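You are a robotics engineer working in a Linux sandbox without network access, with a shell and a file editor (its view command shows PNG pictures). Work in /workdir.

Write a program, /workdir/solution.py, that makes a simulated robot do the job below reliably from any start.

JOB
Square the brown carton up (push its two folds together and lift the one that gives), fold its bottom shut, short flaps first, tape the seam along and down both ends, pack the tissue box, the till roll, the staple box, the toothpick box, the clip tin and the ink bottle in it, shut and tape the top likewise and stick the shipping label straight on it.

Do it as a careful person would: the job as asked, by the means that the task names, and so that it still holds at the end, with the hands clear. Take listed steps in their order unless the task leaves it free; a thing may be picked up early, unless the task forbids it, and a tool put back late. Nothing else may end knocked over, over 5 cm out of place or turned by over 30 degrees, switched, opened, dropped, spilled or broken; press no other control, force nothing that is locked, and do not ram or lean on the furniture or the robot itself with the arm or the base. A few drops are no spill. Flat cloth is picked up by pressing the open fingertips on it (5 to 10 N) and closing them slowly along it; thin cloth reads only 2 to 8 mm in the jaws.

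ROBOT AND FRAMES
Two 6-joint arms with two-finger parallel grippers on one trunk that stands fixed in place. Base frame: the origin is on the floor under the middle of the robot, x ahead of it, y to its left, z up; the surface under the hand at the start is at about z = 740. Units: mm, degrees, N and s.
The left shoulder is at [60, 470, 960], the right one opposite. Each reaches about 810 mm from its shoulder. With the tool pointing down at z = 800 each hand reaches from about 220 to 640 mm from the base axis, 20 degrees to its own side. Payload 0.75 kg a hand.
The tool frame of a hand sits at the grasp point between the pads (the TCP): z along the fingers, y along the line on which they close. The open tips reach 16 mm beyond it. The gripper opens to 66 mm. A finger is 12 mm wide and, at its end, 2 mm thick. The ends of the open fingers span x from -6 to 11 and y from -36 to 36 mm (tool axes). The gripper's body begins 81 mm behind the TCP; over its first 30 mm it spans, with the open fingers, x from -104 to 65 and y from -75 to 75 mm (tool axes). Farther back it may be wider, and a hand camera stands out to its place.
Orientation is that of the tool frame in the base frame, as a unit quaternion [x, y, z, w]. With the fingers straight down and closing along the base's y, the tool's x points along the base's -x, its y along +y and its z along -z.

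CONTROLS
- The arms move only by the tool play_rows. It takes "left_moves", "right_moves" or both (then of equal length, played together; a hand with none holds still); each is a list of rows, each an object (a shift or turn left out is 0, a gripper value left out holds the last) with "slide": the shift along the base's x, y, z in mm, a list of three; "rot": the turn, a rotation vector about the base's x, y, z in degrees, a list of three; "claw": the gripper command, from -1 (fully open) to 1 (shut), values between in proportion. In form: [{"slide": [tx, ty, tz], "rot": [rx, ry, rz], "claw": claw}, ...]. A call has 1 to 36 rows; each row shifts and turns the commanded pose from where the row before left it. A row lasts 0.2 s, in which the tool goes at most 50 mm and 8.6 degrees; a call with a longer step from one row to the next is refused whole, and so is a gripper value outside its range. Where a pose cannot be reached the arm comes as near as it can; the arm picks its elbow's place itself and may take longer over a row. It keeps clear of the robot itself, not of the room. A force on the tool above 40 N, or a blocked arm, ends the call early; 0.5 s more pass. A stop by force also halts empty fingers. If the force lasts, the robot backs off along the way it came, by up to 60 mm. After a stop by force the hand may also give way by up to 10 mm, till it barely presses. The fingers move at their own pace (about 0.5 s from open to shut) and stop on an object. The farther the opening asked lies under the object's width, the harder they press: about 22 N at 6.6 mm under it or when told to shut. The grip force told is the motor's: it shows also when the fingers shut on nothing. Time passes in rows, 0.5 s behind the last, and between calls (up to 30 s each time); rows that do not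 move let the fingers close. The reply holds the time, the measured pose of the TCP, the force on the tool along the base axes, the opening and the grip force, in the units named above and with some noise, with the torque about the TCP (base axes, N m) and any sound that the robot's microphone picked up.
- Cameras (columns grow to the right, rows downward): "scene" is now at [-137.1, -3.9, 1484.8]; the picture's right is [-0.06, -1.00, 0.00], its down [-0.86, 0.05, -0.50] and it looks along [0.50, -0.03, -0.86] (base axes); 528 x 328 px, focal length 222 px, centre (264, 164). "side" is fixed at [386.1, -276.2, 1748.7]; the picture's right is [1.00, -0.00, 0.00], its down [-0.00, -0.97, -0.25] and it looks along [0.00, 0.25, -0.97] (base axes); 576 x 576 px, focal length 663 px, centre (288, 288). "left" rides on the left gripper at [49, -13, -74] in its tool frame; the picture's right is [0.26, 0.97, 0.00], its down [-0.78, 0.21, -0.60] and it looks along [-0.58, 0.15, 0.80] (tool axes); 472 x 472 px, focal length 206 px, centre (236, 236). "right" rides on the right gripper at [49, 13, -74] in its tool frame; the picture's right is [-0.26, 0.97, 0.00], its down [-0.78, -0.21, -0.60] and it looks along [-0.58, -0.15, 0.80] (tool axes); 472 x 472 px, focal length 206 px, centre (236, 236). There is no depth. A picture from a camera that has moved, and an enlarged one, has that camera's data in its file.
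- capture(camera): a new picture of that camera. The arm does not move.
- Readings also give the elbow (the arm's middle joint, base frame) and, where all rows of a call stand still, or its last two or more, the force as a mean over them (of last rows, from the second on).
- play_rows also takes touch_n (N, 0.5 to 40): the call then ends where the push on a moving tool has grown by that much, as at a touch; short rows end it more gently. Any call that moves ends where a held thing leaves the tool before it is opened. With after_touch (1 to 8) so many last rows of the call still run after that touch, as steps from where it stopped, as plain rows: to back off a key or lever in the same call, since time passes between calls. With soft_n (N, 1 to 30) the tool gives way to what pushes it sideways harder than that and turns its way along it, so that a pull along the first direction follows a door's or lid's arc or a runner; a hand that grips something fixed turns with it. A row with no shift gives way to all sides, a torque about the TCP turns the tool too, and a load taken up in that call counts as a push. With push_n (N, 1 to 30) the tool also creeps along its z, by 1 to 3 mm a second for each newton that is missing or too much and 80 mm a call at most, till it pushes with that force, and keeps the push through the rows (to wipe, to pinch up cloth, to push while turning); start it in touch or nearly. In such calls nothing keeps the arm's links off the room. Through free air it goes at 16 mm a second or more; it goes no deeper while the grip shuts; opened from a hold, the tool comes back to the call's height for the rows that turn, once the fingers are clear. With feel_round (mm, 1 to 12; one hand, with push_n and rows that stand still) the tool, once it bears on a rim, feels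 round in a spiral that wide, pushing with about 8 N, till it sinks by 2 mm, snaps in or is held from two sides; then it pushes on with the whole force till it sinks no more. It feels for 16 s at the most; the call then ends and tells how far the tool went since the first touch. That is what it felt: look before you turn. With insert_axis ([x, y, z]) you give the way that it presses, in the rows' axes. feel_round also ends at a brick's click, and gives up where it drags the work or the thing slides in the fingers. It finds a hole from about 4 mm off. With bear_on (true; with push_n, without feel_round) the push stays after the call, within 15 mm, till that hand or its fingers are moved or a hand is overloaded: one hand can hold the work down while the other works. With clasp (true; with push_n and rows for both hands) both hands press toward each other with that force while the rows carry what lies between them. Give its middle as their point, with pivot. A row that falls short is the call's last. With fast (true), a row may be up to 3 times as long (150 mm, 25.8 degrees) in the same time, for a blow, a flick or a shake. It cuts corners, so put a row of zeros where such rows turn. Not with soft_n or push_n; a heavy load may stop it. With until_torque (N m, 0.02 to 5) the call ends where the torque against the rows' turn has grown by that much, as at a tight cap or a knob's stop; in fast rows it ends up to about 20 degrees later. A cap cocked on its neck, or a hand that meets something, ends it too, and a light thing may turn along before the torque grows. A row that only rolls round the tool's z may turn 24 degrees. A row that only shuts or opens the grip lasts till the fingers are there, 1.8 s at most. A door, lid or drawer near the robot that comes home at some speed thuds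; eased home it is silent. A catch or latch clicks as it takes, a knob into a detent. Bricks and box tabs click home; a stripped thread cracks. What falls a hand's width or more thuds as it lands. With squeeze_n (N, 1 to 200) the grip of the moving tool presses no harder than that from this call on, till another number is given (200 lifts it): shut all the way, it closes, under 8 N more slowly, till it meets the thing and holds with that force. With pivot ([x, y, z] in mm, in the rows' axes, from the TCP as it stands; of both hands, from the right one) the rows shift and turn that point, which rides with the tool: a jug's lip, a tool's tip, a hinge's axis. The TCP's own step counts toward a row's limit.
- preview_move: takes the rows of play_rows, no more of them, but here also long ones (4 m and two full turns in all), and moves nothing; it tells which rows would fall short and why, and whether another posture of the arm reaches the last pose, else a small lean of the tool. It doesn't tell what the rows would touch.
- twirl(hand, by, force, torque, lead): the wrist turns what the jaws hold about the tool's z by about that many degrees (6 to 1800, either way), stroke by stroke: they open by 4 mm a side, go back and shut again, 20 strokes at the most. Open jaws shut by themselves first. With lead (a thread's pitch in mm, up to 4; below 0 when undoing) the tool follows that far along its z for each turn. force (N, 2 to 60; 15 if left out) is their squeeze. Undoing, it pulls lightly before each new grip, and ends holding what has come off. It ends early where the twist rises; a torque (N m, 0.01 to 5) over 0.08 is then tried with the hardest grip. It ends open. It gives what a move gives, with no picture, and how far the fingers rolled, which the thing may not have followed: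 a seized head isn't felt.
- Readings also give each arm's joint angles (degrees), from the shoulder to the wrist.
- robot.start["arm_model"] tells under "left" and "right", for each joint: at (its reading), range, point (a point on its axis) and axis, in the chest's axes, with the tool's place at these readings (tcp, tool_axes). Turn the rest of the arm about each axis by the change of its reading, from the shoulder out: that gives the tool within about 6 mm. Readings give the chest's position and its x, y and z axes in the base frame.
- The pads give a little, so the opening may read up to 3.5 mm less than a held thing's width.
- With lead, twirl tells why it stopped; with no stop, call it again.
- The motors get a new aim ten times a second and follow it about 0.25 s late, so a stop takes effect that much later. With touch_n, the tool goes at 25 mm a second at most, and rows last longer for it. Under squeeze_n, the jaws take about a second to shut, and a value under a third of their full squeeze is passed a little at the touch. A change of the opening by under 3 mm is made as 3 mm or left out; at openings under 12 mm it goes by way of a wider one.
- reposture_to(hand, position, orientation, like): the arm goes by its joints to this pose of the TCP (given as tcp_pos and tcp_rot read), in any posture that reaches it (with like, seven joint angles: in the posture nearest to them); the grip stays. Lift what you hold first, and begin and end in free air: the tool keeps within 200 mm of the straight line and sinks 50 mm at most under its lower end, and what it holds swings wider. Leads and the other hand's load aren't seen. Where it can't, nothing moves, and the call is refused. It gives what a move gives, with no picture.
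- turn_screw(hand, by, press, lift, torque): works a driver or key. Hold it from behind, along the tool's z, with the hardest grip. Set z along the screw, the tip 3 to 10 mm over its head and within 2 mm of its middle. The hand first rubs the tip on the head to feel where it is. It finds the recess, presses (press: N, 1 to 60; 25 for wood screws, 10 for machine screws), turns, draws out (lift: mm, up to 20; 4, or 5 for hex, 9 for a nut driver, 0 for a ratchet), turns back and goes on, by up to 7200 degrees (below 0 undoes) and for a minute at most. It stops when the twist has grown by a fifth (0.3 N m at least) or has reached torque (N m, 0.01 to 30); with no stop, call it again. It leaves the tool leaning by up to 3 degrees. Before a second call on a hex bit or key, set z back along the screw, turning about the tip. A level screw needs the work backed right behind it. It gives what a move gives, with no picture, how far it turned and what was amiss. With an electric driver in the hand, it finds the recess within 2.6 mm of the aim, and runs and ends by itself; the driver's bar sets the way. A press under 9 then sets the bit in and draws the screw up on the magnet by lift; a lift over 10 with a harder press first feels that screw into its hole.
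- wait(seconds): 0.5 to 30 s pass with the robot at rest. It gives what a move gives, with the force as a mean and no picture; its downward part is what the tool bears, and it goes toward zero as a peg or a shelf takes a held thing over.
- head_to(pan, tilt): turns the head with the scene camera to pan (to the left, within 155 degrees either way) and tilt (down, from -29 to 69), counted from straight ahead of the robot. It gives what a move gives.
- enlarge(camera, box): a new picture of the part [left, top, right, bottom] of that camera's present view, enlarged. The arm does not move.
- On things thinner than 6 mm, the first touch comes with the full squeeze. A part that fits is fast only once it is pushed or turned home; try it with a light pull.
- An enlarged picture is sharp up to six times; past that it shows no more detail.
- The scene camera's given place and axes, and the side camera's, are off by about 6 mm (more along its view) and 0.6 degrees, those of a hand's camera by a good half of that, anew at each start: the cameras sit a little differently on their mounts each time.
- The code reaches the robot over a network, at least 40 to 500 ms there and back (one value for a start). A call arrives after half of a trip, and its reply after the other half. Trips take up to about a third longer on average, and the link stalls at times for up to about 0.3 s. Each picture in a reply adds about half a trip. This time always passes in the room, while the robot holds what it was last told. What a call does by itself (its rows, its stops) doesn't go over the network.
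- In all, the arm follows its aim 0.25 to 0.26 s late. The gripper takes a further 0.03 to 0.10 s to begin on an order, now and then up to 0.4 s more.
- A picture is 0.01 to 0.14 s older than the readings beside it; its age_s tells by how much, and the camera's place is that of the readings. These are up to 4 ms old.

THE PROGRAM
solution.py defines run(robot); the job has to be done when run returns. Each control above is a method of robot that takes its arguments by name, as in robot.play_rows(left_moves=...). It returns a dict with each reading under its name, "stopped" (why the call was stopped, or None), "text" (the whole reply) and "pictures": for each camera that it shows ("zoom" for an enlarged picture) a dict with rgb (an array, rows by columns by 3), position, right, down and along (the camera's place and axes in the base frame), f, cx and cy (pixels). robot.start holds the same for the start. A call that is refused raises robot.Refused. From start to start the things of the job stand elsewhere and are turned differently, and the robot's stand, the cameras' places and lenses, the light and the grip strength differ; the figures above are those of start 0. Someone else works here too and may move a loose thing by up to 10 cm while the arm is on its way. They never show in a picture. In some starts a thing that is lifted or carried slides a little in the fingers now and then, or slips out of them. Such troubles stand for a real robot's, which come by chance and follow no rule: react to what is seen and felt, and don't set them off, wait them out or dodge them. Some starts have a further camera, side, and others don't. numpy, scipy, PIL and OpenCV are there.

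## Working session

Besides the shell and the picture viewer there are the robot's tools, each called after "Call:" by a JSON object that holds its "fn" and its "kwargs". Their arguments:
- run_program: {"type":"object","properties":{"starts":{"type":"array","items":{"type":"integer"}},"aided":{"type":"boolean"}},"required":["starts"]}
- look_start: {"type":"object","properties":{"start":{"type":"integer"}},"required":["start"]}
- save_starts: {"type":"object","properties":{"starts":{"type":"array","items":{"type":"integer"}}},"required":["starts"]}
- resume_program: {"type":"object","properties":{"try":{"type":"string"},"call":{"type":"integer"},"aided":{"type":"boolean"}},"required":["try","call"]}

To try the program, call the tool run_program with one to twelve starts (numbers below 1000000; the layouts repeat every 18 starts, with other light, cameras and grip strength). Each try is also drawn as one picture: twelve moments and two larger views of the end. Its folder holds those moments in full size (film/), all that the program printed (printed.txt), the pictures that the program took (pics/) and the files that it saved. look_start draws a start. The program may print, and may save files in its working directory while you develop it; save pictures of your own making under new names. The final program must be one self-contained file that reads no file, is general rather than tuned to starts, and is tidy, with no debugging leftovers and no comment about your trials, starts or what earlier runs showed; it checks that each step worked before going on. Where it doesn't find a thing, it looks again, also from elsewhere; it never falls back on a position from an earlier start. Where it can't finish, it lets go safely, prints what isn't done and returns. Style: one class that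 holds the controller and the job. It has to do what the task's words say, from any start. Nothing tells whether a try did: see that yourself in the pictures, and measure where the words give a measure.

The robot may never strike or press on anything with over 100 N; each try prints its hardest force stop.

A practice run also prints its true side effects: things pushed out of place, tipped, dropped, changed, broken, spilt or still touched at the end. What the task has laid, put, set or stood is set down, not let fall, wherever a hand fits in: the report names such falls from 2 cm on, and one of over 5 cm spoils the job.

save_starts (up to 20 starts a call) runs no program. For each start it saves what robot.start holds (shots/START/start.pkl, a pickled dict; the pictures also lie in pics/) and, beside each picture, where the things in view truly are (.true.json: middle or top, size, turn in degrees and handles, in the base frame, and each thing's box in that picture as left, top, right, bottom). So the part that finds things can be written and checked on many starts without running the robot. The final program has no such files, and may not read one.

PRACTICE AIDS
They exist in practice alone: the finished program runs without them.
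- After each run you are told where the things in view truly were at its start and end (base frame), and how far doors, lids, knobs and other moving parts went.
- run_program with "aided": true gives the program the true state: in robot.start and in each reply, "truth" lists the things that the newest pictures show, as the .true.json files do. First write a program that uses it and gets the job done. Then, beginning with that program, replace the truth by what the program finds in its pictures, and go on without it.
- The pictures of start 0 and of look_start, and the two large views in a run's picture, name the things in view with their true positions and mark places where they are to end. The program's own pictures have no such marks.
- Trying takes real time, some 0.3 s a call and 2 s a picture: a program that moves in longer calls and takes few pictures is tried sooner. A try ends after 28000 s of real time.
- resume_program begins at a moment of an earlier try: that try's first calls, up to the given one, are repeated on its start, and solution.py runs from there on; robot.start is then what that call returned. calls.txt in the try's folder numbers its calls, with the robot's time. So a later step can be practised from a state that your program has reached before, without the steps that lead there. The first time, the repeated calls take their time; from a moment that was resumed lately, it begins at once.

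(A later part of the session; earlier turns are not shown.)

```bash
cd /workdir && cat src/1_math.py src/3_motion.py
```

```text
import math
from collections import namedtuple
from contextlib import suppress
from itertools import cycle, product

import cv2
import numpy as np
from scipy.ndimage import gaussian_filter1d, grey_dilation, maximum_filter1d
from scipy.optimize import least_squares
from scipy.spatial.distance import cdist
from scipy.spatial.transform import Rotation

HANDS = ("left", "right")
TABLE, MAT, FEED = 740.0, 748.0, 823.0
TIP = 16.0


def vec(*v):
    return np.array(v, float)


X, Y, Z = np.eye(3)
TOE, HEEL = vec(-6, 0, TIP), vec(6, 0, TIP)


def first(pair):
    return pair[0]


def norm(v):
    return float(np.linalg.norm(v))


def unit(v):
    return np.asarray(v, float) / np.linalg.norm(v)


def cos(a):
    return math.cos(math.radians(a))


def sin(a):
    return math.sin(math.radians(a))


def heading(v):
    return math.degrees(math.atan2(v[1], v[0]))


def wrap(a, period=360.0):
    return (a + period / 2) % period - period / 2


def turn(v):
    """Rotation matrix of a rotation vector in degrees."""
    return cv2.Rodrigues(np.radians(np.asarray(v, float)))[0]


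def turn_of(R):
    return np.degrees(Rotation.from_matrix(R).as_rotvec())


def Rx(a):
    c, s = cos(a), sin(a)
    return np.array([[1, 0, 0], [0, c, -s], [0, s, c]])


def Ry(a):
    c, s = cos(a), sin(a)
    return np.array([[c, 0, s], [0, 1, 0], [-s, 0, c]])


def Rz(a):
    c, s = cos(a), sin(a)
    return np.array([[c, -s, 0], [s, c, 0], [0, 0, 1]])


def axes(z, y):
    """The frame with this z axis whose y axis is nearest to y."""
    z = unit(z)
    y = unit(y - z * (y @ z))
    return np.column_stack([np.cross(y, z), y, z])


def leaning(toward, tilt, y):
    """Tool axes that point down and, by the tilt, along a level direction."""
    return axes(toward * sin(tilt) - Z * cos(tilt), y)


def tip_at(p, R, point=(0, 0, TIP)):
    """The tool pose that has a point of the tool at p."""
    return p - R @ point, R


def moved(pose, by):
    return pose[0] + by, pose[1]


def backed(pose, by):
    return moved(pose, -by * pose[1][:, 2])


# Arm kinematics. A posture is the six moving joints in degrees.

UPPER = math.hypot(60, 300)
UPPER_BEND = math.degrees(math.atan2(60, 300))
FORE = 300.0
PALM = 199.7
JOINT_RANGE = np.array([[-175, 175], [-104, 70], [2, 178], [-175, 175], [-105, 126], [-175, 175]], float)
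PARK = vec(-15, -17, 108, 0, 89, 0)
JOINT_FRICTION = vec(0.22, 0.55, 0.42, 0.3, 0.14, 0.28)
JOINT_STIFFNESS = vec(70, 215, 190, 25, 70, 10) * 1000 * math.pi / 180


def side(hand):
    return 1 if hand == "right" else -1


def shoulder(hand):
    return vec(60, -470 * side(hand), 960)


def chain(hand, q, foot=np.eye(3)):
    """Elbow, wrist, TCP and tool axes of a posture; foot is the tilt of the arm's mount."""
    g = side(hand)
    waist = foot @ Rz(g * q[0])
    elbow = shoulder(hand) + waist @ Ry(q[1]) @ vec(60, 0, 300)
    fore = waist @ Ry(q[1] + q[2] - 90)
    wrist = elbow + fore[:, 0] * FORE
    R = fore @ Rx(g * q[3]) @ Ry(q[4]) @ Rx(g * q[5]) @ Ry(90)
    return elbow, wrist, wrist + R[:, 2] * PALM, R


def inverse(hand, p, R, near=None, foot=np.eye(3)):
    """The posture for a tool pose (the one nearest to near), or None out of reach."""
    g = side(hand)
    d, R = (p - R[:, 2] * PALM - shoulder(hand)) @ foot, foot.T @ R
    span = norm(d)
    if not 20 < span < UPPER + FORE - 0.5:
        return None
    lift = math.degrees(math.acos((UPPER ** 2 + span ** 2 - FORE ** 2) / (2 * UPPER * span)))
    bend = 180 - math.degrees(math.acos((UPPER ** 2 + FORE ** 2 - span ** 2) / (2 * UPPER * FORE)))
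    q1 = math.degrees(math.atan2(math.hypot(d[0], d[1]), d[2])) - lift - UPPER_BEND
    q2 = bend + UPPER_BEND
    M = (Rz(heading(d)) @ Ry(q1 + q2 - 90)).T @ R @ Ry(-90)
    q = vec(g * heading(d), q1, q2, g * heading((-M[2, 0], M[1, 0])),
            math.degrees(math.acos(max(-1, min(1, M[0, 0])))), g * heading((M[0, 2], M[0, 1])))
    if near is None:
        return q
    both = [q, q * (1, 1, 1, 1, -1, 1) + (0, 0, 0, 180, 0, 180)]
    return min((near + wrap(c - near) for c in both), key=lambda c: np.abs(c - near).sum())


def margin(q):
    """Degrees that are left to the nearest joint limit."""
    return -99.0 if q is None else float(min((q - JOINT_RANGE[:, 0]).min(), (JOINT_RANGE[:, 1] - q).min()))


def sag(hand, q):
    """How far the soft joints give under the arm's own weight."""
    elbow, wrist, tcp, _ = chain(hand, q)
    out = Rz(side(hand) * q[0])[:, 0]
    e, w, t = ((p - shoulder(hand)) @ out for p in (elbow, wrist, tcp))
    return vec(0, (e + 1.2 * w + 0.8 * t) * 0.95e-3, (1.2 * (w - e) + 0.8 * (t - e)) * 0.92e-3, 0, 0, 0)


def wind_up(hand, q, force, point):
    """How far the joints' commands must lead for a point of the tool to exert a force."""
    g = side(hand)
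    elbow, wrist, tcp, R = chain(hand, q)
    across = Rz(g * q[0])[:, 1]
    fore = unit(wrist - elbow)
    pivots = np.array([shoulder(hand), shoulder(hand), elbow, wrist, wrist, wrist])
    spins = np.array([g * Z, across, across, g * fore, turn(g * q[3] * fore) @ across, g * R[:, 2]])
    return np.cross(spins, tcp + R @ point - pivots) @ force / JOINT_STIFFNESS


def slack(q):
    """Degrees that are left to a joint limit, a stretched or folded elbow or a straight wrist."""
    return -99.0 if q is None else min(margin(q), q[2] - 24, 168 - q[2], q[4] - 8)


def hand_balls(hand, opening):
    """Balls that fill the gripper, in the tool's axes; the first FINGER_BALLS fill the fingers' ends."""
    finger = ((3.5, 2, 12, 3), (6.5, 5, 0, 4.5), (9.5, 9, -14, 6.5), (12.5, 13.5, -30, 9), (16, 18, -50, 12),
              (14, 18, -68, 12))
    return np.array([(i * x, j * (opening / 2 + y), z, r) for x, y, z, r in finger for i in (-1, 1) for j in (-1, 1)]
                    + [(x, y, -87, 13) for x in (-7, 7) for y in range(-63, 64, 21)]
                    + [(-12, 0, -116, 24), (-52, 0, -116, 18), (-90, 0, -120, 29), (50, 13 * side(hand), -80, 14),
                       (35, 13 * side(hand), -95, 10), (0, 0, -150, 31), (0, 0, -180, 33), (0, 0, -205, 33)])


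FINGER_BALLS = 16


def arm_balls(hand, q, foot, tool):
    """The balls of a tool, and of the arm that holds it, in the base frame."""
    elbow, wrist, tcp, R = chain(hand, q, foot)
    part = np.linspace(0.15, 1, 7)[:, None]
    middles = np.vstack([tcp + tool[:, :3] @ R.T, wrist + (elbow - wrist) * part,
                         shoulder(hand) + (elbow - shoulder(hand)) * part[1::2]])
    return np.column_stack([middles, np.r_[tool[:, 3], [34] * 7, [45] * 3]])


Trouble, NoWay, Moved = RuntimeError, NotImplementedError, InterruptedError


class Packer:
    """The controller and the job."""

    def __init__(self, robot):
        self.robot = robot
        self.last = robot.start
        self.zero = {h: np.zeros(6) for h in HANDS}
        self.foot = {h: np.eye(3) for h in HANDS}
        self.things = {"table": [standing(700, 0, 0, (1100, 3000, 100), TABLE - 100)],
                       "trunk": [standing(-110, 0, 0, (600, 1240, 93)), standing(-150, 0, 0, (160, 200, 900))]}
        self.held, self.load, self.point = {}, {}, {}
        self.aim, self.goal, self.posture, self.lag, self.trim, self.push = {}, {}, {}, {}, {}, {}
        self.goods, self.packed = {}, []
        self.mount = {"scene": np.zeros(6)}
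        self.gains = {}
        for h in HANDS:
            self.unload(h)
            self.resync(h)
            (p, R), camera = self.pose(h), view_of(robot.start["pictures"][h])
            self.mount[h] = np.r_[(camera.p - p) @ R, turn_of(R.T @ camera.R)]

    # ---- motion ----

    def call(self, name, **args):
        reply = getattr(self.robot, name)(**args)
        if "left_tcp_pos" in reply:
            self.last = reply
        return reply

    def forward(self, h, q):
        return chain(h, q, self.foot[h])[2:]

    def inverse(self, h, p, R, near=None):
        return inverse(h, p, R, near, self.foot[h])

    def joints(self, h):
        """The true posture: the readings put right by the calibration."""
        coarse = np.delete(vec(*self.last[h + "_joint angles"]), 2)
        R = Rotation.from_quat(self.last[h + "_tcp_rot"]).as_matrix()
        fine = inverse(h, vec(*self.last[h + "_tcp_pos"]), R, coarse)
        return (coarse if fine is None or np.abs(fine - coarse).max() > 2 else fine) + self.zero[h]

    def pose(self, h):
        return self.forward(h, self.joints(h))

    def tip(self, h):
        p, R = self.pose(h)
        return p + R @ self.point[h]

    def opening(self, h):
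        return float(self.last[h + "_opening"])

    def unload(self, h):
        """Takes the hand to be empty."""
        self.held[h], self.load[h], self.point[h] = np.zeros((0, 4)), np.zeros((2, 3)), vec(0, 0, TIP)

    def resync(self, h):
        """Take the arm's command to be where it stands."""
        q = self.joints(h)
        self.posture[h], self.goal[h] = q, self.forward(h, q)
        self.lag[h], self.trim[h], self.push[h] = np.zeros(6), np.zeros(6), np.zeros(3)
        self.aim[h] = chain(h, q - self.zero[h] - sag(h, q))[2:]

    def row_to(self, h, q):
        """The step of the command that brings the arm to a true posture."""
        self.lag[h] = np.clip(self.lag[h] + 1.5 * (q - self.posture[h]), -JOINT_FRICTION, JOINT_FRICTION)
        self.posture[h] = q
        lead = self.lag[h] + self.trim[h] + wind_up(h, q, self.push[h], self.point[h]) + wind_up(h, q, *self.load[h])
        p, R = chain(h, q - self.zero[h] - sag(h, q) + lead)[2:]
        slide, rot = p - self.aim[h][0], turn_of(R @ self.aim[h][1].T)
        k = min(1.0, 49.5 / max(norm(slide), 1e-9), 8.5 / max(norm(rot), 1e-9))
        self.aim[h] = (self.aim[h][0] + k * slide, turn(k * rot) @ self.aim[h][1])
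        return {"slide": (k * slide).tolist(), "rot": (k * rot).tolist()}

    def play(self, postures, jaws=None, hold=0, **options):
        """Runs through lists of postures, one a row; tells why it was stopped, if it was."""
        count = len(next(iter(postures.values())))
        postures = {h: list(qs) + [qs[-1]] * hold for h, qs in postures.items()}
        for first in range(0, count + hold, 36):
            rows = {h: [self.row_to(h, q) for q in qs[first:first + 36]] for h, qs in postures.items()}
            for h, opening in (jaws or {}).items():
                rows[h][0]["claw"] = 1 - 2 * min(opening, 66) / 66
            reply = self.call("play_rows", **{h + "_moves": r for h, r in rows.items()}, **options)
            if reply["stopped"]:
                for h in postures:
                    self.resync(h)
                    if len(self.held[h]) and "left the tool" in reply["stopped"]:
                        self.unload(h)
                        raise Moved(f"a thing has slipped out of the {h} hand")
                return reply["stopped"]
        for h in postures:
            self.goal[h] = self.forward(h, self.posture[h])
        return None

    def trace(self, paths, step=25.0, swing=6.0):
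        """Postures along straight lines through lists of tool poses."""
        at = {h: self.goal[h] for h in paths}
        out = {h: [self.posture[h]] for h in paths}
        for poses in zip(*paths.values()):
            legs = {h: (p - at[h][0], turn_of(R @ at[h][1].T)) for h, (p, R) in zip(paths, poses)}
            n = math.ceil(max(1e-3, *(max(norm(d) / step, norm(r) / swing) for d, r in legs.values())))
            for h, (d, r) in legs.items():
                for k in range(1, n + 1):
                    q = self.inverse(h, at[h][0] + d * k / n, turn(r * k / n) @ at[h][1], out[h][-1])
                    if margin(q) < -1:
                        raise Trouble(f"the {h} arm does not reach {np.round(at[h][0] + d * k / n)}")
                    out[h].append(q)
            at = dict(zip(paths, poses))
        return {h: qs[1:] for h, qs in out.items()}

    def follow(self, paths, step=25.0, swing=6.0, **options):
        return self.play(self.trace(paths, step, swing), **options)

    def move(self, h, p=None, R=None, opening=None, **options):
        pose = (self.goal[h][0] if p is None else p, self.goal[h][1] if R is None else R)
        return self.follow({h: [pose]}, jaws=None if opening is None else {h: opening}, **options)

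    def shift(self, h, d, **options):
        return self.move(h, self.goal[h][0] + d, **options)

    def stay(self, *hands, hold=1):
        return self.play({h: [self.posture[h]] for h in hands}, hold=hold)

    def ease(self, *hands):
        """From their next move on, these hands (or both) push no more."""
        for h in hands or HANDS:
            self.push[h] = np.zeros(3)

    def grip(self, h, opening, squeeze=None):
        """Sets the jaws to an opening in mm, or shuts them with a squeeze in N."""
        self.play({h: [self.posture[h]]}, jaws={h: opening}, hold=2, **({"squeeze_n": squeeze} if squeeze else {}))
        return self.opening(h)

    def pinch_flap(self, h):
        """Lets a flap come into line with the pads before they press on it; tells whether they hold it."""
        self.grip(h, 4)
        return self.grip(h, 0, 14) > 0.8

    def release_flap(self, h, opening):
        """A fingertip's edge may have dug into the card; a light pinch of the relaxed flap frees it."""
        self.grip(h, 12)
        self.grip(h, 2)
        self.grip(h, opening)

    def settle(self, *hands, within=1.5, tries=3):
        """In free air, corrects the command till the tool stands at its goal."""
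        for _ in range(tries):
            off = [h for h in hands if norm(self.pose(h)[0] - self.goal[h][0]) > within]
            if not off:
                break
            for h in off:
                miss = self.posture[h] - self.joints(h)
                lag = np.where(np.abs(miss) > 0.12, 0.8 * np.sign(miss) * JOINT_FRICTION, self.lag[h])
                self.trim[h] = np.clip(self.trim[h] + 0.8 * miss, -6, 6)
                self.lag[h] = lag
            self.play({h: [self.posture[h]] for h in off})

    def touch_down(self, *hands, most=16):
        """Lowers hands in small steps till they bear on something."""
        for _ in range(most // 2):
            was = {h: self.tip(h)[2] for h in hands}
            self.follow({h: [moved(self.goal[h], -2 * Z)] for h in hands})
            for h in was:
                if was[h] - self.tip(h)[2] < 0.5 and self.pose(h)[0][2] - self.goal[h][0][2] > 2:
                    self.goal[h] = moved(self.goal[h], Z * (self.pose(h)[0] - self.goal[h][0]))
                    self.posture[h] = self.inverse(h, *self.goal[h], self.posture[h])
                    hands = [other for other in hands if other != h]
            if not hands:
                return True
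        return False

    def swing_to(self, targets, **options):
        """Takes arms through free air to postures, by their joints."""
        n = 1
        for h, q in targets.items():
            way = [self.forward(h, self.posture[h] + (q - self.posture[h]) * k / 8) for k in range(9)]
            for (p0, R0), (p1, R1) in zip(way, way[1:]):
                n = max(n, math.ceil(8 * max(norm(p1 - p0) / 40, norm(turn_of(R1 @ R0.T)) / 7.5)))
        return self.play({h: [self.posture[h] + (q - self.posture[h]) * k / n for k in range(1, n + 1)]
                          for h, q in targets.items()}, **options)

    # ---- planning ----

    def balls(self, h, q=None, opening=None):
        tool = np.vstack([hand_balls(h, self.opening(h) if opening is None else opening), self.held[h]])
        return arm_balls(h, self.posture[h] if q is None else q, self.foot[h], tool)

    def room(self, h, postures, opening=None, touching=(), others=None):
        """The least clearance of an arm in each posture. Fingers and what they hold may be touching some things."""
        tool = np.vstack([hand_balls(h, self.opening(h) if opening is None else opening), self.held[h]])
        balls = np.array([arm_balls(h, q, self.foot[h], tool) for q in postures])
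        flat = balls.reshape(-1, 4)
        gap = gaps(flat, [b for name, bs in self.things.items() if name not in touching for b in bs])
        arms = [self.balls(HANDS[h == "left"], q) for q in others or [None]]
        gap = np.minimum(gap.reshape(len(postures), -1).min(1), [apart(a, b) - 12 for a, b in zip(balls, cycle(arms))])
        touched = [b for name in touching for b in self.things.get(name, [])]
        if touched:
            body = np.delete(balls, np.r_[:FINGER_BALLS, len(tool) - len(self.held[h]):len(tool)], 1)
            gap = np.minimum(gap, gaps(body.reshape(-1, 4), touched).reshape(len(postures), -1).min(1))
        return gap

    def rate(self, h, ways, want=20.0, least=0.0, **where):
        """Of ways, each (cost, poses, key), the whole cost and the key of the cheapest that is in reach and clear."""
        rated = []
        for cost, poses, key in ways:
            qs = [None]
            for pose in poses:
                qs.append(self.inverse(h, *pose, qs[-1]))
                if slack(qs[-1]) < 2:
                    break
            else:
                tight = max(0, 20 - min(map(slack, qs[1:])))
                rated.append((cost + tight ** 2 / 12 + np.abs(qs[1] - self.posture[h]).max() / 60, qs[1:], key))
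        best = (np.inf, None)
        for cost, qs, key in sorted(rated, key=first):
            if cost > best[0]:
                break
            room = self.room(h, qs, **where).min()
            cost += 60 * (max(0, want - room) / (want - least)) ** 2
            if room > least and cost < best[0]:
                best = (cost, key)
        return best

    def choose(self, h, what, ways, **how):
        cost, key = self.rate(h, ways, **how)
        if cost == np.inf:
            raise NoWay(f"the {h} hand finds no way to {what}")
        return key

    def route(self, h, q):
        """Postures by which an arm gets to q clear of everything."""
        def lifted(q):
            p, R = self.forward(h, q)
            home = unit((shoulder(h) - p) * (1, 1, 0))
            shifts = [-R[:, 2] * 60] + [Z * a + home * b for a, b in ((60, 20), (130, 60), (70, 130), (220, 140))]
            return [[]] + [[c] for c in (self.inverse(h, p + d, R, q) for d in shifts) if slack(c) > 0]

        start = self.posture[h]
        ends = self.room(h, [start, q])
        routes = [[start] + a + via + b + [q] for via in ([], [PARK]) for a in lifted(start) for b in lifted(q)]
        best = (np.inf, None)
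        for way in sorted(routes, key=lambda w: sum(norm((a - b)[:5] * (3, 3, 2, 1, 1)) for a, b in zip(w, w[1:]))):
            qs = np.vstack([np.linspace(a, b, 2 + int(np.abs((a - b) * (9, 9, 8, 3, 3, 2)).max() / 20))
                            for a, b in zip(way, way[1:])])
            gone = np.r_[0, np.cumsum(np.linalg.norm(np.diff([self.forward(h, c)[0] for c in qs], axis=0), axis=1))]
            need = np.minimum(25, np.minimum(ends[0] + gone / 6, ends[1] + (gone[-1] - gone) / 6) - 3)
            lack = (need - self.room(h, qs)).max()
            if lack <= 0:
                return way[1:]
            best = min(best, (lack, way), key=first)
        if best[0] > 15:
            raise Trouble(f"the {h} arm finds no clear way")
        return best[1][1:]

    def go(self, h, pose, opening=None):
        """Takes an arm through free air to a tool pose or a posture."""
        q = self.inverse(h, *pose) if len(pose) == 2 else pose
        if margin(q) < 0:
            raise Trouble(f"the {h} arm does not reach {np.round(pose[0])}")
        for via in self.route(h, q):
            if self.swing_to({h: via}, jaws=None if opening is None or via is not q else {h: opening}):
                raise Trouble(f"the {h} arm was stopped on its way")
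        if np.abs(self.trim[h] + q - self.joints(h)).max() > 2:
            self.resync(h)
            self.swing_to({h: q})

    def park(self, *hands):
        for h in hands:
            if np.abs(self.posture[h] - PARK).max() > 1:
                self.go(h, PARK)
```

```bash
cd /workdir && cat src/7_tape.py
```

```text
    # ---- taping ----

    def taping(self, along, across, up, lean):
        """The gun's pose with its roller at a place by the seam and its handle leaning ahead."""
        u, v, _ = self.box.R.T
        R = axes(v, Z * sin(lean) - u * cos(lean))
        return self.on_top(along, across, up) - R @ ROLLER, R

    def hold_flap(self):
        """The left hand holds the near flap down, out of the gun's way; tells at what angle to hold the gun."""
        self.go("right", self.astride(55, 80), 66)
        self.settle("right", within=3)
        self.make_sure("carton", self.find_box)
        self.press_flaps(55)
        self.find_box()
        guns = [self.taping(*step[:4]) for step in sum(sum(TAPING, ()), PASSING) + CUTTING[:4]]
        ways = [(-angle / 4, [holding_gun(*gun, angle, 15) for gun in guns], angle) for angle in range(-55, -19, 5)]
        angle = self.choose("right", "tape the seam", ways, touching=("carton",), others=[PARK], opening=22)
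        beside = [self.posture["right"]] + [self.inverse("right", *holding_gun(*gun, angle, 15)) for gun in guns[::2]]
        self.things["taping"], ways = [block for gun in guns for block in gun_blocks(*gun)], []
        for off, tilt, roll in product(range(20, 71, 10), range(40, 66, 5), range(0, 360, 15)):
            pose = tip_at(self.on_top(-30, -54, 3), self.box.R @ Rz(off) @ leaning(X, tilt, Y) @ Rz(roll))
            if abs(pose[1][2, 1]) < cos(tilt) - 0.08:
                ways.append((off / 10 + tilt / 5, [pose] * len(beside), pose))
        pose = self.choose("left", "hold the carton", ways, want=15, opening=6, touching=("carton",), others=beside)
        del self.things["taping"]
        self.go("left", moved(pose, 30 * Z), 6)
        self.settle("left", within=2)
        self.move("left", *pose, step=8)
        self.push["left"] = -13 * Z
        self.stay("left")
        self.leave_seam("right")
        return angle

    def leave_seam(self, h):
        if self.push[h].any():
            self.ease(h)
            self.move(h, *backed(moved(self.goal[h], 25 * Z), 30))

    def raising(self, place, tilts, *grasp):
        """The tool poses that hold the lying gun by its handle and raise it on its nose."""
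        p, R = vec(*place[:2], TABLE + 37), Rz(place[2])
        return [holding_gun(p + R @ (NOSE - Ry(rise) @ NOSE), R @ Ry(rise), 90 - rise - tilt, *grasp)
                for rise, tilt in zip(range(0, 61, 10), np.linspace(*tilts, 7))]

    def carry_gun(self, p, R):
        """Takes the tool to have this pose in the gun's axes."""
        self.held["right"], self.point["right"] = carried(GUN_BALLS, -p @ R, R.T), (ROLLER - p) @ R
        self.load["right"], self.grasp = (GUN_WEIGHT * Z, (GUN_MIDDLE - p) @ R), (p, R)

    def holding(self, p, G, give=0.0):
        """The tool pose that has the held gun at p, G, if it gives by some degrees in the jaws."""
        return p + G @ (GRIP + Rz(give) @ (self.grasp[0] - GRIP)), G @ Rz(give) @ self.grasp[1]

    def pinch(self):
        """Where the jaws hold the gun, in its axes, and the fingers' angle to its handle."""
        return self.grasp[0] + 3 * self.grasp[1][:, 2], -heading(self.grasp[1][::2, 2])

    def find_grasp(self):
        """Looks how the gun sits in the hand."""
        (tcp, R), (p, S) = self.pose("right"), self.grasp

        def gun(x):
            G = R @ S.T @ turn(x[3:])
            return tcp + R @ S.T @ (GRIP - p) + G @ (x[:3] - GRIP), G

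        view = self.zoom(gun(np.zeros(6))[0], 150)
        for guesses in (np.outer((-4, 0, 4), np.eye(6)[5]), product((-20, 0, 20), [0], [0], (-14, 0, 14), range(-30, 31, 10), [0])):
            quality, x, _ = self.locate("tape gun", view, lambda x: posed(GUN, *gun(x)), guesses, (4, 3, 3, 3, 3, 2))
            if quality > 0.45:
                p, G = gun(x)
                return self.carry_gun((tcp - p) @ G, G.T @ R)
        raise Trouble("the tape gun is not in the hand")

    def hang_gun(self, tilts, angle=0):
        """Tilts the hand step by step till the gun's weight has swung it to an angle to the fingers."""
        ways = []
        for x, spin in product((400, 460, 520), (0, 20, 35, 50)):
            poses = [(vec(x, np.clip(self.gun[1], -560, -480), 1080), Rz(spin) @ leaning(X, tilt, Y)) for tilt in tilts]
            ways.append((spin / 10 + norm(poses[0][0] - self.goal["right"][0]) / 20, poses, poses))
        for tilt, pose in zip(tilts, self.choose("right", "hang the gun", ways, touching=("table", "gun board", "sheet"))):
            self.move("right", *pose, step=15, swing=3)
            at, now = self.pinch()
            self.carry_gun(*tip_at(at, Ry(np.clip(now + tilt, -30, 30) - now - tilt) @ self.grasp[1], (0, 0, 3)))
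            self.find_grasp()
            if self.pinch()[1] < angle + 2:
                break

    def take_gun(self, angle):
        if "tape gun" not in self.things:
            self.park("right")
        self.find_gun()
        ways = []
        for tilts in product((0, 10, 20), (15, 30)):
            poses = self.raising(self.gun, tilts)
            poses.append(moved(poses[-1], (-30, 0, 70)))
            ways.append((sum(tilts) / 5, poses, poses))
        poses = self.choose("right", "the tape gun", ways, opening=60, touching=("tape gun", "table", "gun board"))
        self.go("right", backed(poses[0], 50), 60)
        self.settle("right", within=3)
        self.make_sure("tape gun", self.find_gun)
        self.move("right", *poses[0], step=12)
        self.settle("right")
        if not 17 < self.grip("right", 0, 200) < 26:
            self.grip("right", 60)
            self.move("right", *backed(poses[0], 70))
            raise Moved("the fingers miss the tape gun's handle")
        del self.things["tape gun"]
        self.carry_gun(*holding_gun(np.zeros(3), np.eye(3), 15))
        self.follow({"right": poses[1:]}, step=14)
        self.hang_gun(range(18 - angle, 49 - angle, 5), angle)

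    def put_gun_back(self):
        self.hang_gun([-15])
        (ahead, _, high), angle = self.pinch()[0] - GRIP, self.pinch()[1]
        poses = self.raising(self.gun_home, (10, 30 - angle), -ahead, high - 7)[::-1]
        self.move("right", *moved(poses[0], 25 * Z), step=15, swing=3)
        self.settle("right", within=3)
        self.unload("right")
        self.follow({"right": poses}, step=10, swing=3, hold=1)
        self.grip("right", 60)
        self.move("right", *backed(poses[-1], 70), step=15)

    def roll(self, along, across, up, lean, ahead=0, down=0):
        """Rolls the gun to a place, pushing ahead or down, and looks where it has got to; tells what was heard."""
        push, (p, G) = vec(ahead, 0, -down), self.taping(along, across, up, lean)
        self.push["right"], give = self.box.R @ push, -ahead * cos(lean - 8) * 1.6
        more = 90 - heading(self.grasp[1][:, 1]) if self.give and not give else give - self.give
        pose = self.holding(p + self.box.R @ (self.felt * (push != 0) + self.steer), G, more)
        if self.move("right", *pose, step=5 if push.any() else 8, swing=1.2 if push.any() else 2):
            raise Trouble("the tape gun was stopped")
        heard = str(self.last.get("heard"))
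        behind = (pose[0] + pose[1] @ self.point["right"] - self.tip("right")) @ self.box.R - self.steer
        self.steer, self.give = np.clip(self.steer + 0.6 * behind, -15, 15) * (push == 0), give
        self.find_grasp()
        self.felt = np.clip((self.tip("right") - self.on_top(along, across, up)) @ self.box.R, -8, 8) * (push != 0)
        return heard

    def lay_tape(self, steps):
        """Rolls the gun along; where no tape is heard to unroll, it presses harder and then tries to either side."""
        def unrolls(step, firm, aside):
            return "rip" in self.roll(*np.multiply(step, (1, 1, 1, 1, firm, firm)) + (0, aside, 0, 0, 0, 0))

        laid, firm = steps[0] if unrolls(steps[0], 0.55, 0) else np.inf, 1
        for step in steps:
            for harder, aside in ((0, 0), (0.3, 0), (0.3, 0), (0, 5), (0, -5)):
                firm = min(1.6, firm + harder)
                laid = step if unrolls(step, firm, aside) else laid
                if norm(np.subtract(step, laid)) < 24:
                    break

    def tape_seam(self):
        """Rolls the tape up the left end, along the seam and down the right end, and cuts it."""
        self.go("right", self.holding(*self.taping(*PASSING[0])))
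        for steps in (PASSING[1:3], PASSING[3:]):
            self.settle("right", within=2)
            self.find_grasp()
            self.follow({"right": [self.holding(*self.taping(*step)) for step in steps]}, step=18)
        self.settle("right", within=1)
        self.find_grasp()
        self.felt, self.steer, self.give = np.zeros(3), np.zeros(3), 0
        for free, laying in TAPING:
            for step in free:
                self.roll(*step)
            self.lay_tape(laying)
        for step in CUTTING:
            if self.roll(*step).endswith("snap"):
                break
        self.ease("right")
        self.follow({"right": [moved(self.goal["right"], self.box.R @ by) for by in ((35, 0, 10), (80, 0, 60))]})

    def bare_length(self):
        """How many mm of the seam and of the ends' upper parts show no tape."""
        bare = 0
        for out in (0, -1, 1):
            if out:
                h, marks = HANDS[out > 0], [self.on_top(out * (LONG + BOARD), 0, -down) for down in range(12, 41, 2)]
                view = self.glance(h, self.on_top(out * 220, -40, 90), marks[-1])
                self.park(h)
            else:
                view, marks = self.zoom(self.on_top(0, 0), 130), [self.on_top(along, 0) for along in range(-100, 101, 2)]
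            across = np.array(marks)[:, None] + np.outer(range(-40, 41, 2), self.box.R[:, 1])
            shades = np.log(sample(view.rgb, project(view, across)) + 3)
            contrast = np.linalg.norm(shades[:, 12:29].mean(1) - shades[:, np.r_[:5, -5:0]].mean(1), axis=1)
            self.note_tape(out, contrast, view, across)
            bare += 2 * (contrast < 0.1).sum()
        return bare

    def tape(self):
        for _ in range(4):
            with suppress(Moved):
                self.attempt(self.take_gun, self.hold_flap())
                self.find_box(self.box._replace(upper=(90, 90, 52, 90)))
                self.tape_seam()
                self.expect(90, 90, 90, 90)
                self.leave_seam("left")
                self.put_gun_back()
            self.leave_seam("left")
            self.park(*HANDS)
            self.find_gun()
            self.find_box(self.box._replace(upper=(50, 90, 50, 90)))
            if self.box.upper[BACK] > 75 and self.bare_length() < 10:
                return
        raise Trouble("the tape does not stay on the seam")
```

```bash
cd /workdir && cat src/2_shapes.py src/4_look.py
```

```text
# Shapes. A block is (axes, middle, half sizes); balls are rows of x, y, z, radius.

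LONG, SHORT, FLAP, BOARD = 105.0, 80.0, 80.0, 3.5
HINGE = (50.5, 47.0, 50.5, 47.0)
FRONT, RIGHT, BACK, LEFT = range(4)
FOLDING_PLACE, PACKING_PLACE = (380, -200, -75), (420, -400, -95)


Box = namedtuple("Box", "middle R corner upper lower", defaults=(90.0, (0, 0, 0, 0), (0, 0, 0, 0)))


def panels(box):
    """The carton's blocks: wall, upper flap and lower flap of each side. Flaps count inward."""
    a, b = X * LONG, Rz(box.corner)[:, 0] * SHORT
    blocks = []
    for k, (at, along) in enumerate(((-b, a), (a, b), (b, -a), (-a, -b))):
        S, half = box.R @ Rz(heading(along)), norm(along)
        at = box.middle + box.R @ at - S[:, 1] * BOARD / 2
        blocks.append((S, at, vec(half, BOARD / 2, HINGE[k])))
        for end, fold in ((1, box.upper[k]), (-1, box.lower[k])):
            F = S @ Rx(-end * fold)
            blocks.append((F, at + end * (S[:, 2] * HINGE[k] + F[:, 2] * FLAP / 2), vec(half - 3, BOARD / 2, FLAP / 2)))
    return blocks


def lying(x, y, yaw, corner=2.0):
    """The carton lying on its front wall, whose middle is at x, y."""
    R = Rz(yaw) @ Rx(90)
    return Box(vec(x, y, TABLE + BOARD) + R @ Rz(corner)[:, 0] * SHORT, R, corner)


def upright(x, y, yaw, corner=90.0):
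    return Box(vec(x, y, TABLE + HINGE[FRONT] + FLAP), Rz(yaw), corner)


def measures(box):
    return vec(*box.middle[:2], heading(box.R[:, 0]), box.corner, *box.upper)


def remeasured(box, x, y, yaw, corner, *upper):
    """The carton in the same attitude with other measures."""
    z = TABLE + BOARD + SHORT * sin(corner) if lies(box) else box.middle[2]
    return Box(vec(x, y, z), Rz(yaw - heading(box.R[:, 0])) @ box.R, corner, upper, box.lower)


def folded(box, k, fold):
    return box._replace(upper=(*box.upper[:k], fold, *box.upper[k + 1:]))


def lies(box):
    return box.R[2, 2] < 0.7


def flat_carton(*place):
    return panels(lying(*place))


def on_flap(box, k, along, out, fold=None):
    """A point in an upper flap at some fold, and the flap's axes: along the hinge, inward, outward."""
    F, middle, _ = panels(box if fold is None else folded(box, k, fold))[3 * k + 1]
    return middle + F @ (along, 0, out - FLAP / 2), F


def pinching(box, k, along, out, slant, flip, fold=None):
    """The tool pose that has an upper flap between the fingertips; the tool slants along the hinge."""
    p, F = on_flap(box, k, along, out, fold)
    return tip_at(p, F @ leaning(X, slant, flip * Y))


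def standing(x, y, yaw, size, foot=TABLE):
    return Rz(yaw), vec(x, y, foot + size[2] / 2), vec(*size) / 2


def round_thing(x, y, radius, height, foot):
    return [standing(x, y, yaw, (1.92 * radius, 0.8 * radius, height), foot) for yaw in (0, 45, 90, 135)]


# Goods in the order of packing: colour, size, width and depth of the grip, berth in the carton, and what is under it.
Good = namedtuple("Good", "colour size width depth berth on", defaults=(None,))
GOODS = {"staple box": Good("yellow", (64, 38, 26), 38, 14, (-51, -28, 223)),
         "toothpick box": Good("blue", (60, 34, 30), 34, 15, (-51, -28, 223), "staple box"),
         "tissue box": Good("green", (70, 46, 40), 46, 16, (54, 28, 47)),
         "clip tin": Good("red", (48, 48, 28), 48, 15, (54, 28, 47), "tissue box"),
         "till roll": Good("white", (45, 45, 57), 45, 16, (-61, 39, 133)),
         "ink bottle": Good("ink", (32, 32, 63), 18, 11, (5, -49, 257))}
STOWING_TILT = 28


def is_round(name):
    return GOODS[name].size[0] == GOODS[name].size[1]


def good_blocks(name, x, y, yaw, foot):
    size = GOODS[name].size
    return round_thing(x, y, size[0] / 2, size[2], foot) if is_round(name) else [standing(x, y, yaw, size, foot)]


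def good_balls(name, x, y, yaw, foot):
    a, b, c = GOODS[name].size
    r = min(b, c) / 2
    return carried(np.array([(i * (a / 2 - r), j * (b / 2 - r), r, r + 2) for i in (-1, 1) for j in (-1, 1)]),
                   vec(x, y, foot), Rz(yaw))


def taking(name, x, y, yaw, foot, tilt):
    """The tool pose that has one of the goods between the fingertips."""
    return tip_at(vec(x, y, foot + GOODS[name].size[2] - GOODS[name].depth), Rz(yaw) @ leaning(X, tilt, Y))


# The tape gun's axes: x toward its nose, y against the way it tapes, z away from the side on which it lies.
GRIP, ROLLER, REEL, NOSE = vec(-90, -17, 0), vec(141.5, -50, 0), vec(38, 8.8, 0), vec(153.5, -50, -29)
GUN_MIDDLE, GUN_WEIGHT = vec(20, -8, 0), 4.0
GUN_BALLS = np.array([(*(REEL + Rz(a)[:, 0] * 30), 29) for a in range(0, 360, 45)] + [(x, -17, 0, 14) for x in (-140, -40)]
                     + [(x, y, z, 12) for x, y in (ROLLER[:2], (118, -28), (105, -45)) for z in (-17, 0, 17)])

# The gun's way: the roller's place along, across and over the carton's top, the gun's lean, and its push ahead and down.
PASSING = ((140, 15, 80, 20), (0, 15, 80, 20), (-140, 10, 76, 20), (-142, 0, -10, 8), (-138, 0, -43, 3))
TO_THE_END = ((-128, 0, -41, 3),)
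UP_THE_END = tuple((-120.5, 0, up, 3, 3, 0) for up in (-41, -30, -17, -4))
OVER_THE_EDGE = ((-126, 0, -2, 3), (-128, 8, 68, 14), (-90, 8, 68, 14), (-90, 4, 40, 10), (-90, 0, 17, 8))
ALONG_THE_SEAM = tuple((along, 0, 12, 8, 0, 7) for along in (-90, -80, *range(-56, 95, 25)))
ROUND_THE_EDGE = ((94, 0, 16, 8), (106, 0, 26, 25), (122, 0, 22, 55), (134, 0, 6, 74), (132, 0, -12, 80))
DOWN_THE_END = tuple((120.5, 0, up, 80, -4.5, 0) for up in (-12, -22, -32, -41))
TAPING = ((TO_THE_END, UP_THE_END), (OVER_THE_EDGE, ALONG_THE_SEAM), (ROUND_THE_EDGE, DOWN_THE_END))
CUTTING = tuple((120.5, 0, -41, lean, -3, 0) for lean in (65, 52, 45, 38, 31, 25))


def gun_blocks(p, R):
    parts = [standing(-87, -17, 0, (130, 22, 32), -16), *round_thing(*REEL[:2], 55, 54, -29),
             *round_thing(*ROLLER[:2], 12, 54, -29), standing(112, -32, 0, (36, 30, 54), -29)]
    return [(R @ S, p + R @ middle, half) for S, middle, half in parts]


def holding_gun(p, R, angle, back=0.0, high=0.0):
    """The tool pose that holds the gun at p, R by its handle, with the fingers at an angle to it."""
    return tip_at(p + R @ (GRIP + (-back, 0, 7 + high)), R @ axes(vec(cos(angle), 0, -sin(angle)), Y), (0, 0, 3))


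# The label: how deep it is pinched, the fingertips' way off the feeder, and their way along and over the carton's top.
PINCH = 16
PEELING = ((0, 0, 35), (0, -20, 60), (0, -35, 100))
LAYING = ((-29, 80), (-29, 56), (-35, 40), (-39, 25), (-40, 14))


def border(a, b):
    """Points along the border of a rectangle with these half sides."""
    return np.array([(x, y) for x in np.linspace(-a, a, 2 + int(a / 8)) for y in np.linspace(-b, b, 2 + int(b / 8))
                     if abs(x) == a or abs(y) == b])


def carried(balls, p, R):
    return np.column_stack([p + balls[:, :3] @ R.T, balls[:, 3]])


# Squaring up: the corner's angle, how far the front wall is lifted, the hands' tilts, and their push.
SQUARING = ((2, 0, 26, 33, 0), (7, 0, 26, 33, 15), (16, 0, 26, 32, 13), (28, 0, 26, 30, 7), (42, 0, 26, 28, 4),
            (55, 0, 26, 26, 3), (60, 5, 27, 25, 2), (70, 12, 30, 25, 2), (80, 20, 35, 25, 2), (90, 26, 42, 25, 2),
            (100, 30, 48, 25, 2), (110, 34, 52, 26, 2), (120, 42, 54, 30, 2), (130, 53, 56, 40, 2),
            (135, 57, 58, 45, 2))
EASING = ((130, 53, 56, 40, 1), (120, 42, 54, 30, 1), (110, 32, 52, 25, 0.7), (100, 20, 48, 25, 0.7),
          (92, 8, 44, 25, 0.5), (85, 3, 42, 25, 0))
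# Standing it up: how far it is rolled, and the part of its way that it has gone.
STANDING = ((0, 0), (15, 0.1), (30, 0.25), (45, 0.45), (60, 0.7), (75, 0.9), (90, 1))


def at_folds(place, corner, lift, left_tilt, right_tilt, off=0.0):
    """The tool poses that have the fingertips at the two folds of the lying carton."""
    u, v, _ = Rz(place[2]).T
    foot = vec(*place[:2], TABLE + BOARD) + u * LONG - v * 20
    left = foot - u * (2 * LONG * cos(lift) + off) + Z * 2 * LONG * sin(lift)
    right = foot + u * (2 * SHORT * cos(corner - lift) + off) + Z * 2 * SHORT * sin(corner - lift)
    return {"left": tip_at(left, leaning(u, left_tilt, v), TOE), "right": tip_at(right, leaning(-u, right_tilt, -v), TOE)}


def gaps(balls, blocks):
    """The distance from each ball to the nearest block."""
    R, middle, half = map(np.array, zip(*blocks))
    local = (balls[:, :3] @ np.concatenate(R, 1)).reshape(len(balls), -1, 3) - np.einsum("bi,bij->bj", middle, R)
    out = np.abs(local) - half
    return (np.linalg.norm(np.maximum(out, 0), axis=2) + np.minimum(out.max(2), 0)).min(1) - balls[:, 3]


def apart(a, b):
    return (cdist(a[:, :3], b[:, :3]) - a[:, 3:] - b[:, 3]).min()

    # ---- looking ----

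    def mounted(self, camera, view, q=None):
        """A view with its camera's place put right by the calibration."""
        if camera == "scene":
            return nudged(view, self.mount[camera])
        p, R = self.forward(camera, self.joints(camera) if q is None else q)
        return view._replace(p=p + R @ self.mount[camera][:3], R=R @ turn(self.mount[camera][3:]))

    def see(self, camera):
        return self.mounted(camera, view_of(self.call("capture", camera=camera)["pictures"][camera], self.gains.get(camera, 1)))

    def zoom(self, middle, reach):
        """An enlarged view from the head that shows so many mm above and below a point."""
        wide = nudged(self.wide, self.mount["scene"])
        size = 2 * wide.centre + 1
        half = size * min(0.5, wide.f * reach / ((middle - wide.p) @ wide.R[:, 2]) / size[1])
        at = np.clip(project(wide, middle), half, size - half)
        reply = self.call("enlarge", camera="scene", box=[int(round(c)) for c in (*(at - half), *(at + half))])
        return self.mounted("scene", view_of(reply["pictures"]["zoom"], self.gains["scene"]))

    def eye_pose(self, h, eye, target, roll):
        """The tool pose in which the hand's camera sees a target from a place, clear of the fingers."""
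        R = axes(target - eye, Rz(roll)[:, 0]) @ Rx(-12) @ turn(self.mount[h][3:]).T
        return eye - R @ self.mount[h][:3], R

    def glance(self, h, eye, target):
        ways = [(0, [pose], pose) for roll in range(0, 360, 30) for pose in [self.eye_pose(h, eye, target, roll)]]
        self.go(h, self.choose(h, "have a look", ways), 66)
        return self.see(h)

    def spot_carton(self):
        """Finds the flat carton from the head: its place and an enlarged view of it."""
        for pan, tilt in ((-10, 50), (-25, 45), (5, 45)):
            self.call("head_to", pan=pan, tilt=tilt)
            picture = self.call("capture", camera="scene")["pictures"]["scene"]
            self.gains["scene"] = balance(view_of(picture), level_grid((600, -100), 300, TABLE, 10) * (1, 2, 1))
            self.wide = view_of(picture, self.gains["scene"])
            place = find_flat_carton(self.wide)
            if place is not None:
                return place, self.zoom(vec(*place[:2], TABLE) + Rz(place[2])[:, 0] * SHORT, 190)
        raise Trouble("the flat carton is not to be seen")

    def calibrate(self):
        """Finds the errors of the joints' readings and the cameras' mounts from views of the flat carton."""
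        place, view = self.spot_carton()
        middle = vec(*place[:2], TABLE) + Rz(place[2])[:, 0] * SHORT
        self.things["sheet"] = [standing(middle[0] + 330, middle[1], 0, (200, 600, 400))]
        self.things["unseen"] = [standing(600, 0, 0, (900, 2000, 110))]
        sightings = [("scene", None, view, register(view, place))]
        dice = np.random.default_rng(1)
        for h in HANDS:
            postures = []
            for _ in range(3000):
                eye = middle + dice.uniform((-200, -50, 230), (30, 300, 380)) * (1, -side(h), 1)
                q = self.inverse(h, *self.eye_pose(h, eye, middle, dice.uniform(-180, 180)))
                if slack(q) > 12 and abs(q[3]) < 85 and abs(q[5]) < 130 and q[2] < 140 and self.room(h, [q])[0] > 30:
                    postures.append(q)
            if len(postures) < 10:
                raise Trouble(f"the {h} hand cannot look at the carton")
            spread, picked = np.array(postures) * (2, 1.5, 1, 1, 1.5, 0.5), [0]
            while len(picked) < 10:
                picked.append(cdist(spread, spread[picked]).min(1).argmax())
            for q in sorted((postures[k] for k in picked), key=lambda q: q[5]):
                self.go(h, q)
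                if h not in self.gains:
                    self.gains[h] = balance(self.see(h), level_grid(middle, 90, TABLE, 10), BROWN)
                view = self.see(h)
                sightings.append((h, self.joints(h) - self.zero[h], view, register(view, place)))
            self.park(h)
        del self.things["unseen"]
        self.adjust(place, [s for s in sightings if s[3]])

    def adjust(self, place, sightings):
        """Fits the calibration and the carton's place to the poses from which the cameras saw it."""
        if any(sum(s[0] == c for s in sightings) < n for c, n in (("scene", 1), ("left", 5), ("right", 5))):
            raise Trouble("the cameras do not show the flat carton well enough")
        given, pivot = dict(self.mount), vec(*place[:2], TABLE)
        play = {c: np.diag(vec(0.7, 0.7, 0.7, 0.2, 0.2, 0.2) ** 2) * (c != "scene") for c in given}
        weights = [np.linalg.cholesky(np.linalg.inv(spread + play[c])).T for c, _, _, (_, spread) in sightings]
        usual = np.r_[[50] * 3, [5] * 3, [0.5] * 3, ([1.2, 1, 1, 2.5, 2, 2.5] + [3] * 3 + [0.3] * 5) * 2]

        def misses(x):
            self.mount["scene"] = x[3:9]
            for h, own in zip(HANDS, x[9:].reshape(2, -1)):
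                self.zero[h], self.mount[h] = own[:6], given[h] + own[6:12]
                self.foot[h] = turn([own[12] + 0.45 * side(h), own[13] + 0.2, 0])
            out = [x / usual]
            for weight, (camera, q, view, (seen, _)) in zip(weights, sightings):
                view = self.mounted(camera, view, None if q is None else q + self.zero[camera])
                p, R = pivot + vec(*x[:2], 0) + Rz(x[2]) @ (seen.p - pivot), Rz(x[2]) @ seen.R
                out.append(weight @ np.r_[view.p - p, turn_of(view.R @ R.T)])
            return np.concatenate(out)

        x = least_squares(misses, np.zeros(37), loss="soft_l1", f_scale=2).x
        misses(x)
        self.flat = place + x[:3]
        self.box = lying(*self.flat)
        for h in HANDS:
            aim = self.aim[h]
            self.resync(h)
            self.aim[h] = aim

    def views(self, near, reach):
        """Views in which to look for a thing: where it should be, all over the table, and from the idle hands."""
        yield self.zoom(near, reach)
        for y in sorted((200, -150, -500), key=lambda y: abs(y - near[1])):
            yield self.zoom(vec(470, y, TABLE + 50), 280)
        for h in HANDS:
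            if np.abs(self.posture[h] - PARK).max() < 1:
                view = self.glance(h, vec(400, -260 * side(h), 1130), vec(470, -200 * side(h), TABLE))
                self.park(h)
                yield view

    def locate(self, name, view, shape, guesses, spread, tint=None):
        """The best fit of a thing's shape from some guesses. The other things and the arms may hide it."""
        solids = solids_of([b for other, bs in self.things.items() if other not in ("table", "sheet", name) for b in bs])
        balls = np.vstack([arm_balls(h, self.joints(h), self.foot[h], hand_balls(h, self.opening(h))) for h in HANDS])
        fits = (fit(view, shape, guess, spread, tint, (solids, balls)) for guess in guesses)
        return max(fits, key=first, default=(0.0, None, 0.0))

    def seek(self, name, near, *looks):
        """The place of a thing; where that is not near its known one, a second look is aimed at it."""
        place = self.search(name, near, *looks)
        return place if norm(place[:2] - near[:2]) < 50 else self.search(name, place, *looks)

    def search(self, name, near, solids, foot, mark, colours, yaws):
        """The place of a thing that stands on the table and shows a colour at a mark."""
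        for view in self.views(vec(*near[:2], MAT + 30), 170):
            tint = likeness(view, *colours)
            likely = [p for p in spots(view, tint, foot(*near[:2]) + mark[2]) if self.edge - 20 < p[0] < 760][:6]
            guesses = [(*(p - Rz(yaw) @ mark)[:2], yaw) for p in likely for yaw in yaws]
            quality, place, _ = self.locate(name, view, lambda x: at_place(solids, *x, foot(*x[:2])), guesses,
                                         (8, 8, 12 if len(yaws) > 1 else 0.01), tint)
            if quality > {"label": 0.6, "tape gun": 0.45}.get(name, 0.33):
                return place
        raise Trouble(f"the {name} is not to be seen")

    def floor(self, x, y):
        boards = [b for name, bs in self.things.items() if name.endswith("board") for b in bs]
        return MAT if not boards or gaps(np.array([(x, y, MAT - 4, 0)]), boards)[0] < 0 else TABLE

    def find_label(self):
        self.label = self.seek("label", self.label, [LABEL, FEEDER], lambda x, y: FEED, np.zeros(3), ["white"], range(0, 360, 30))
        x, y, _ = self.label + Rz(self.label[2]) @ (0, 27, 0)
        self.things["label"] = [standing(x, y, self.label[2], (120, 116, FEED - MAT), MAT), standing(*self.label, (76, 114, 1), FEED)]

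    def find_gun(self):
        self.gun = self.seek("tape gun", self.gun, GUN, lambda x, y: MAT + 29, REEL + 24 * Z, ["red"], range(-180, 180, 30))
        self.things["tape gun"] = gun_blocks(vec(*self.gun[:2], MAT + 29), Rz(self.gun[2]))

    def find_good(self, name):
        x, y, yaw = self.seek(name, self.goods[name], good_solids(name), self.floor, 0.7 * GOODS[name].size[2] * Z,
                              good_colours(name), [0] if is_round(name) else range(0, 180, 30))
        self.goods[name] = vec(x, y, yaw, self.floor(x, y))
        self.things[name] = good_blocks(name, *self.goods[name])

    def look_closer(self, h, name, place):
        """How far one of the goods is off a place, as the hand over it sees it."""
        view = self.see(h)
        quality, x, _ = self.locate(name, view, lambda x: at_place(good_solids(name), *x), [place + (0, 0, 0, up) for up in (-5, 0, 5)],
                                 (5, 5, 0.01 if is_round(name) else 4, 3), likeness(view, *good_colours(name)))
        if quality < 0.27 or norm(x - place) > 18:
            raise Moved(f"the {name} has been moved")
        return x - place

    def find_board(self, name, near, size):
        view = self.zoom(vec(*near[:2], MAT), 220)
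        _, place, _ = self.locate(name, view, lambda x: at_place([slab(0, 0, *size, 0, MAT - TABLE)], *x, TABLE), [near],
                               (14, 14, 6), likeness(view, "card", "grey"))
        self.things[name] = [standing(*place, (*size, MAT - TABLE))]

    def fit_box(self, view, box, shifts=(0,), turns=(0,), spread=(12, 12, 5, 5, 6)):
        guesses = [measures(box) + (*off, 0, 0, 0, 0, 0) for off in product(shifts, shifts, turns)]
        quality, x, length = self.locate("carton", view, lambda x: solids_of(panels(remeasured(box, *x))), guesses,
                                 (*spread[:4], *[0.01 if lies(box) else spread[4]] * 4), likeness(view, "card", "grey"))
        return quality, remeasured(box, *x), length

    def find_box(self, *or_else, flaps=()):
        """Finds the carton as it is expected, or else in one of some other attitudes; some flaps may stand anyhow."""
        for view in self.views(self.box.middle, 215):
            for shifts, turns, enough in (((-8, 8), [0], 0.52), (range(-100, 101, 50), (-25, 0, 25), 0.4)):
                quality, box, length = max((self.fit_box(view, box, shifts, turns) for box in (self.box, *or_else)), key=first)
                for k, fold in product(flaps, (0, 20, 38, 56, 88)):
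                    other = self.fit_box(view, folded(box, k, fold), spread=(3, 3, 2, 2, 6))
                    if other[2] > length + (35 if k == BACK else 80):
                        quality, box, length = other
                if quality > enough:
                    self.box = box
                    return self.expect(*box.upper)
        raise Trouble("the carton is not to be seen")

    def find_flat(self, *corners):
        self.box = lying(*self.flat, self.box.corner)
        self.find_box(*(lying(*self.flat, corner) for corner in corners))
        self.flat = vec(*panels(self.box)[0][1][:2], heading(self.box.R[:, 0]))

    def make_sure(self, name, find):
        """Looks again at a thing that a hand is about to touch, as far as the arm does not hide it."""
        was = self.things[name]
        with suppress(Trouble):
            find()
        if np.median([norm(a[1] - b[1]) for a, b in zip(was, self.things[name])]) > 8:
            raise Moved(f"the {name} has been moved")

    def survey(self):
        """Finds the table's edge and all that stands beside the carton."""
        self.edge = table_edge(self.mounted("scene", self.wide), -170)
        self.label, self.gun = self.flat + (0, 300, 0), self.flat - (0, 380, 0)
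        self.find_label()
        self.find_gun()
        self.gun_home, middle = self.gun, self.label - Rz(self.label[2]) @ (0, 80, 0)
        self.find_board("gun board", self.gun, (330, 150))
        self.find_board("goods board", middle, (230, 340))
        for name in GOODS:
            self.goods[name] = middle - Rz(middle[2]) @ (0, 60, 0)
            self.find_good(name)
```

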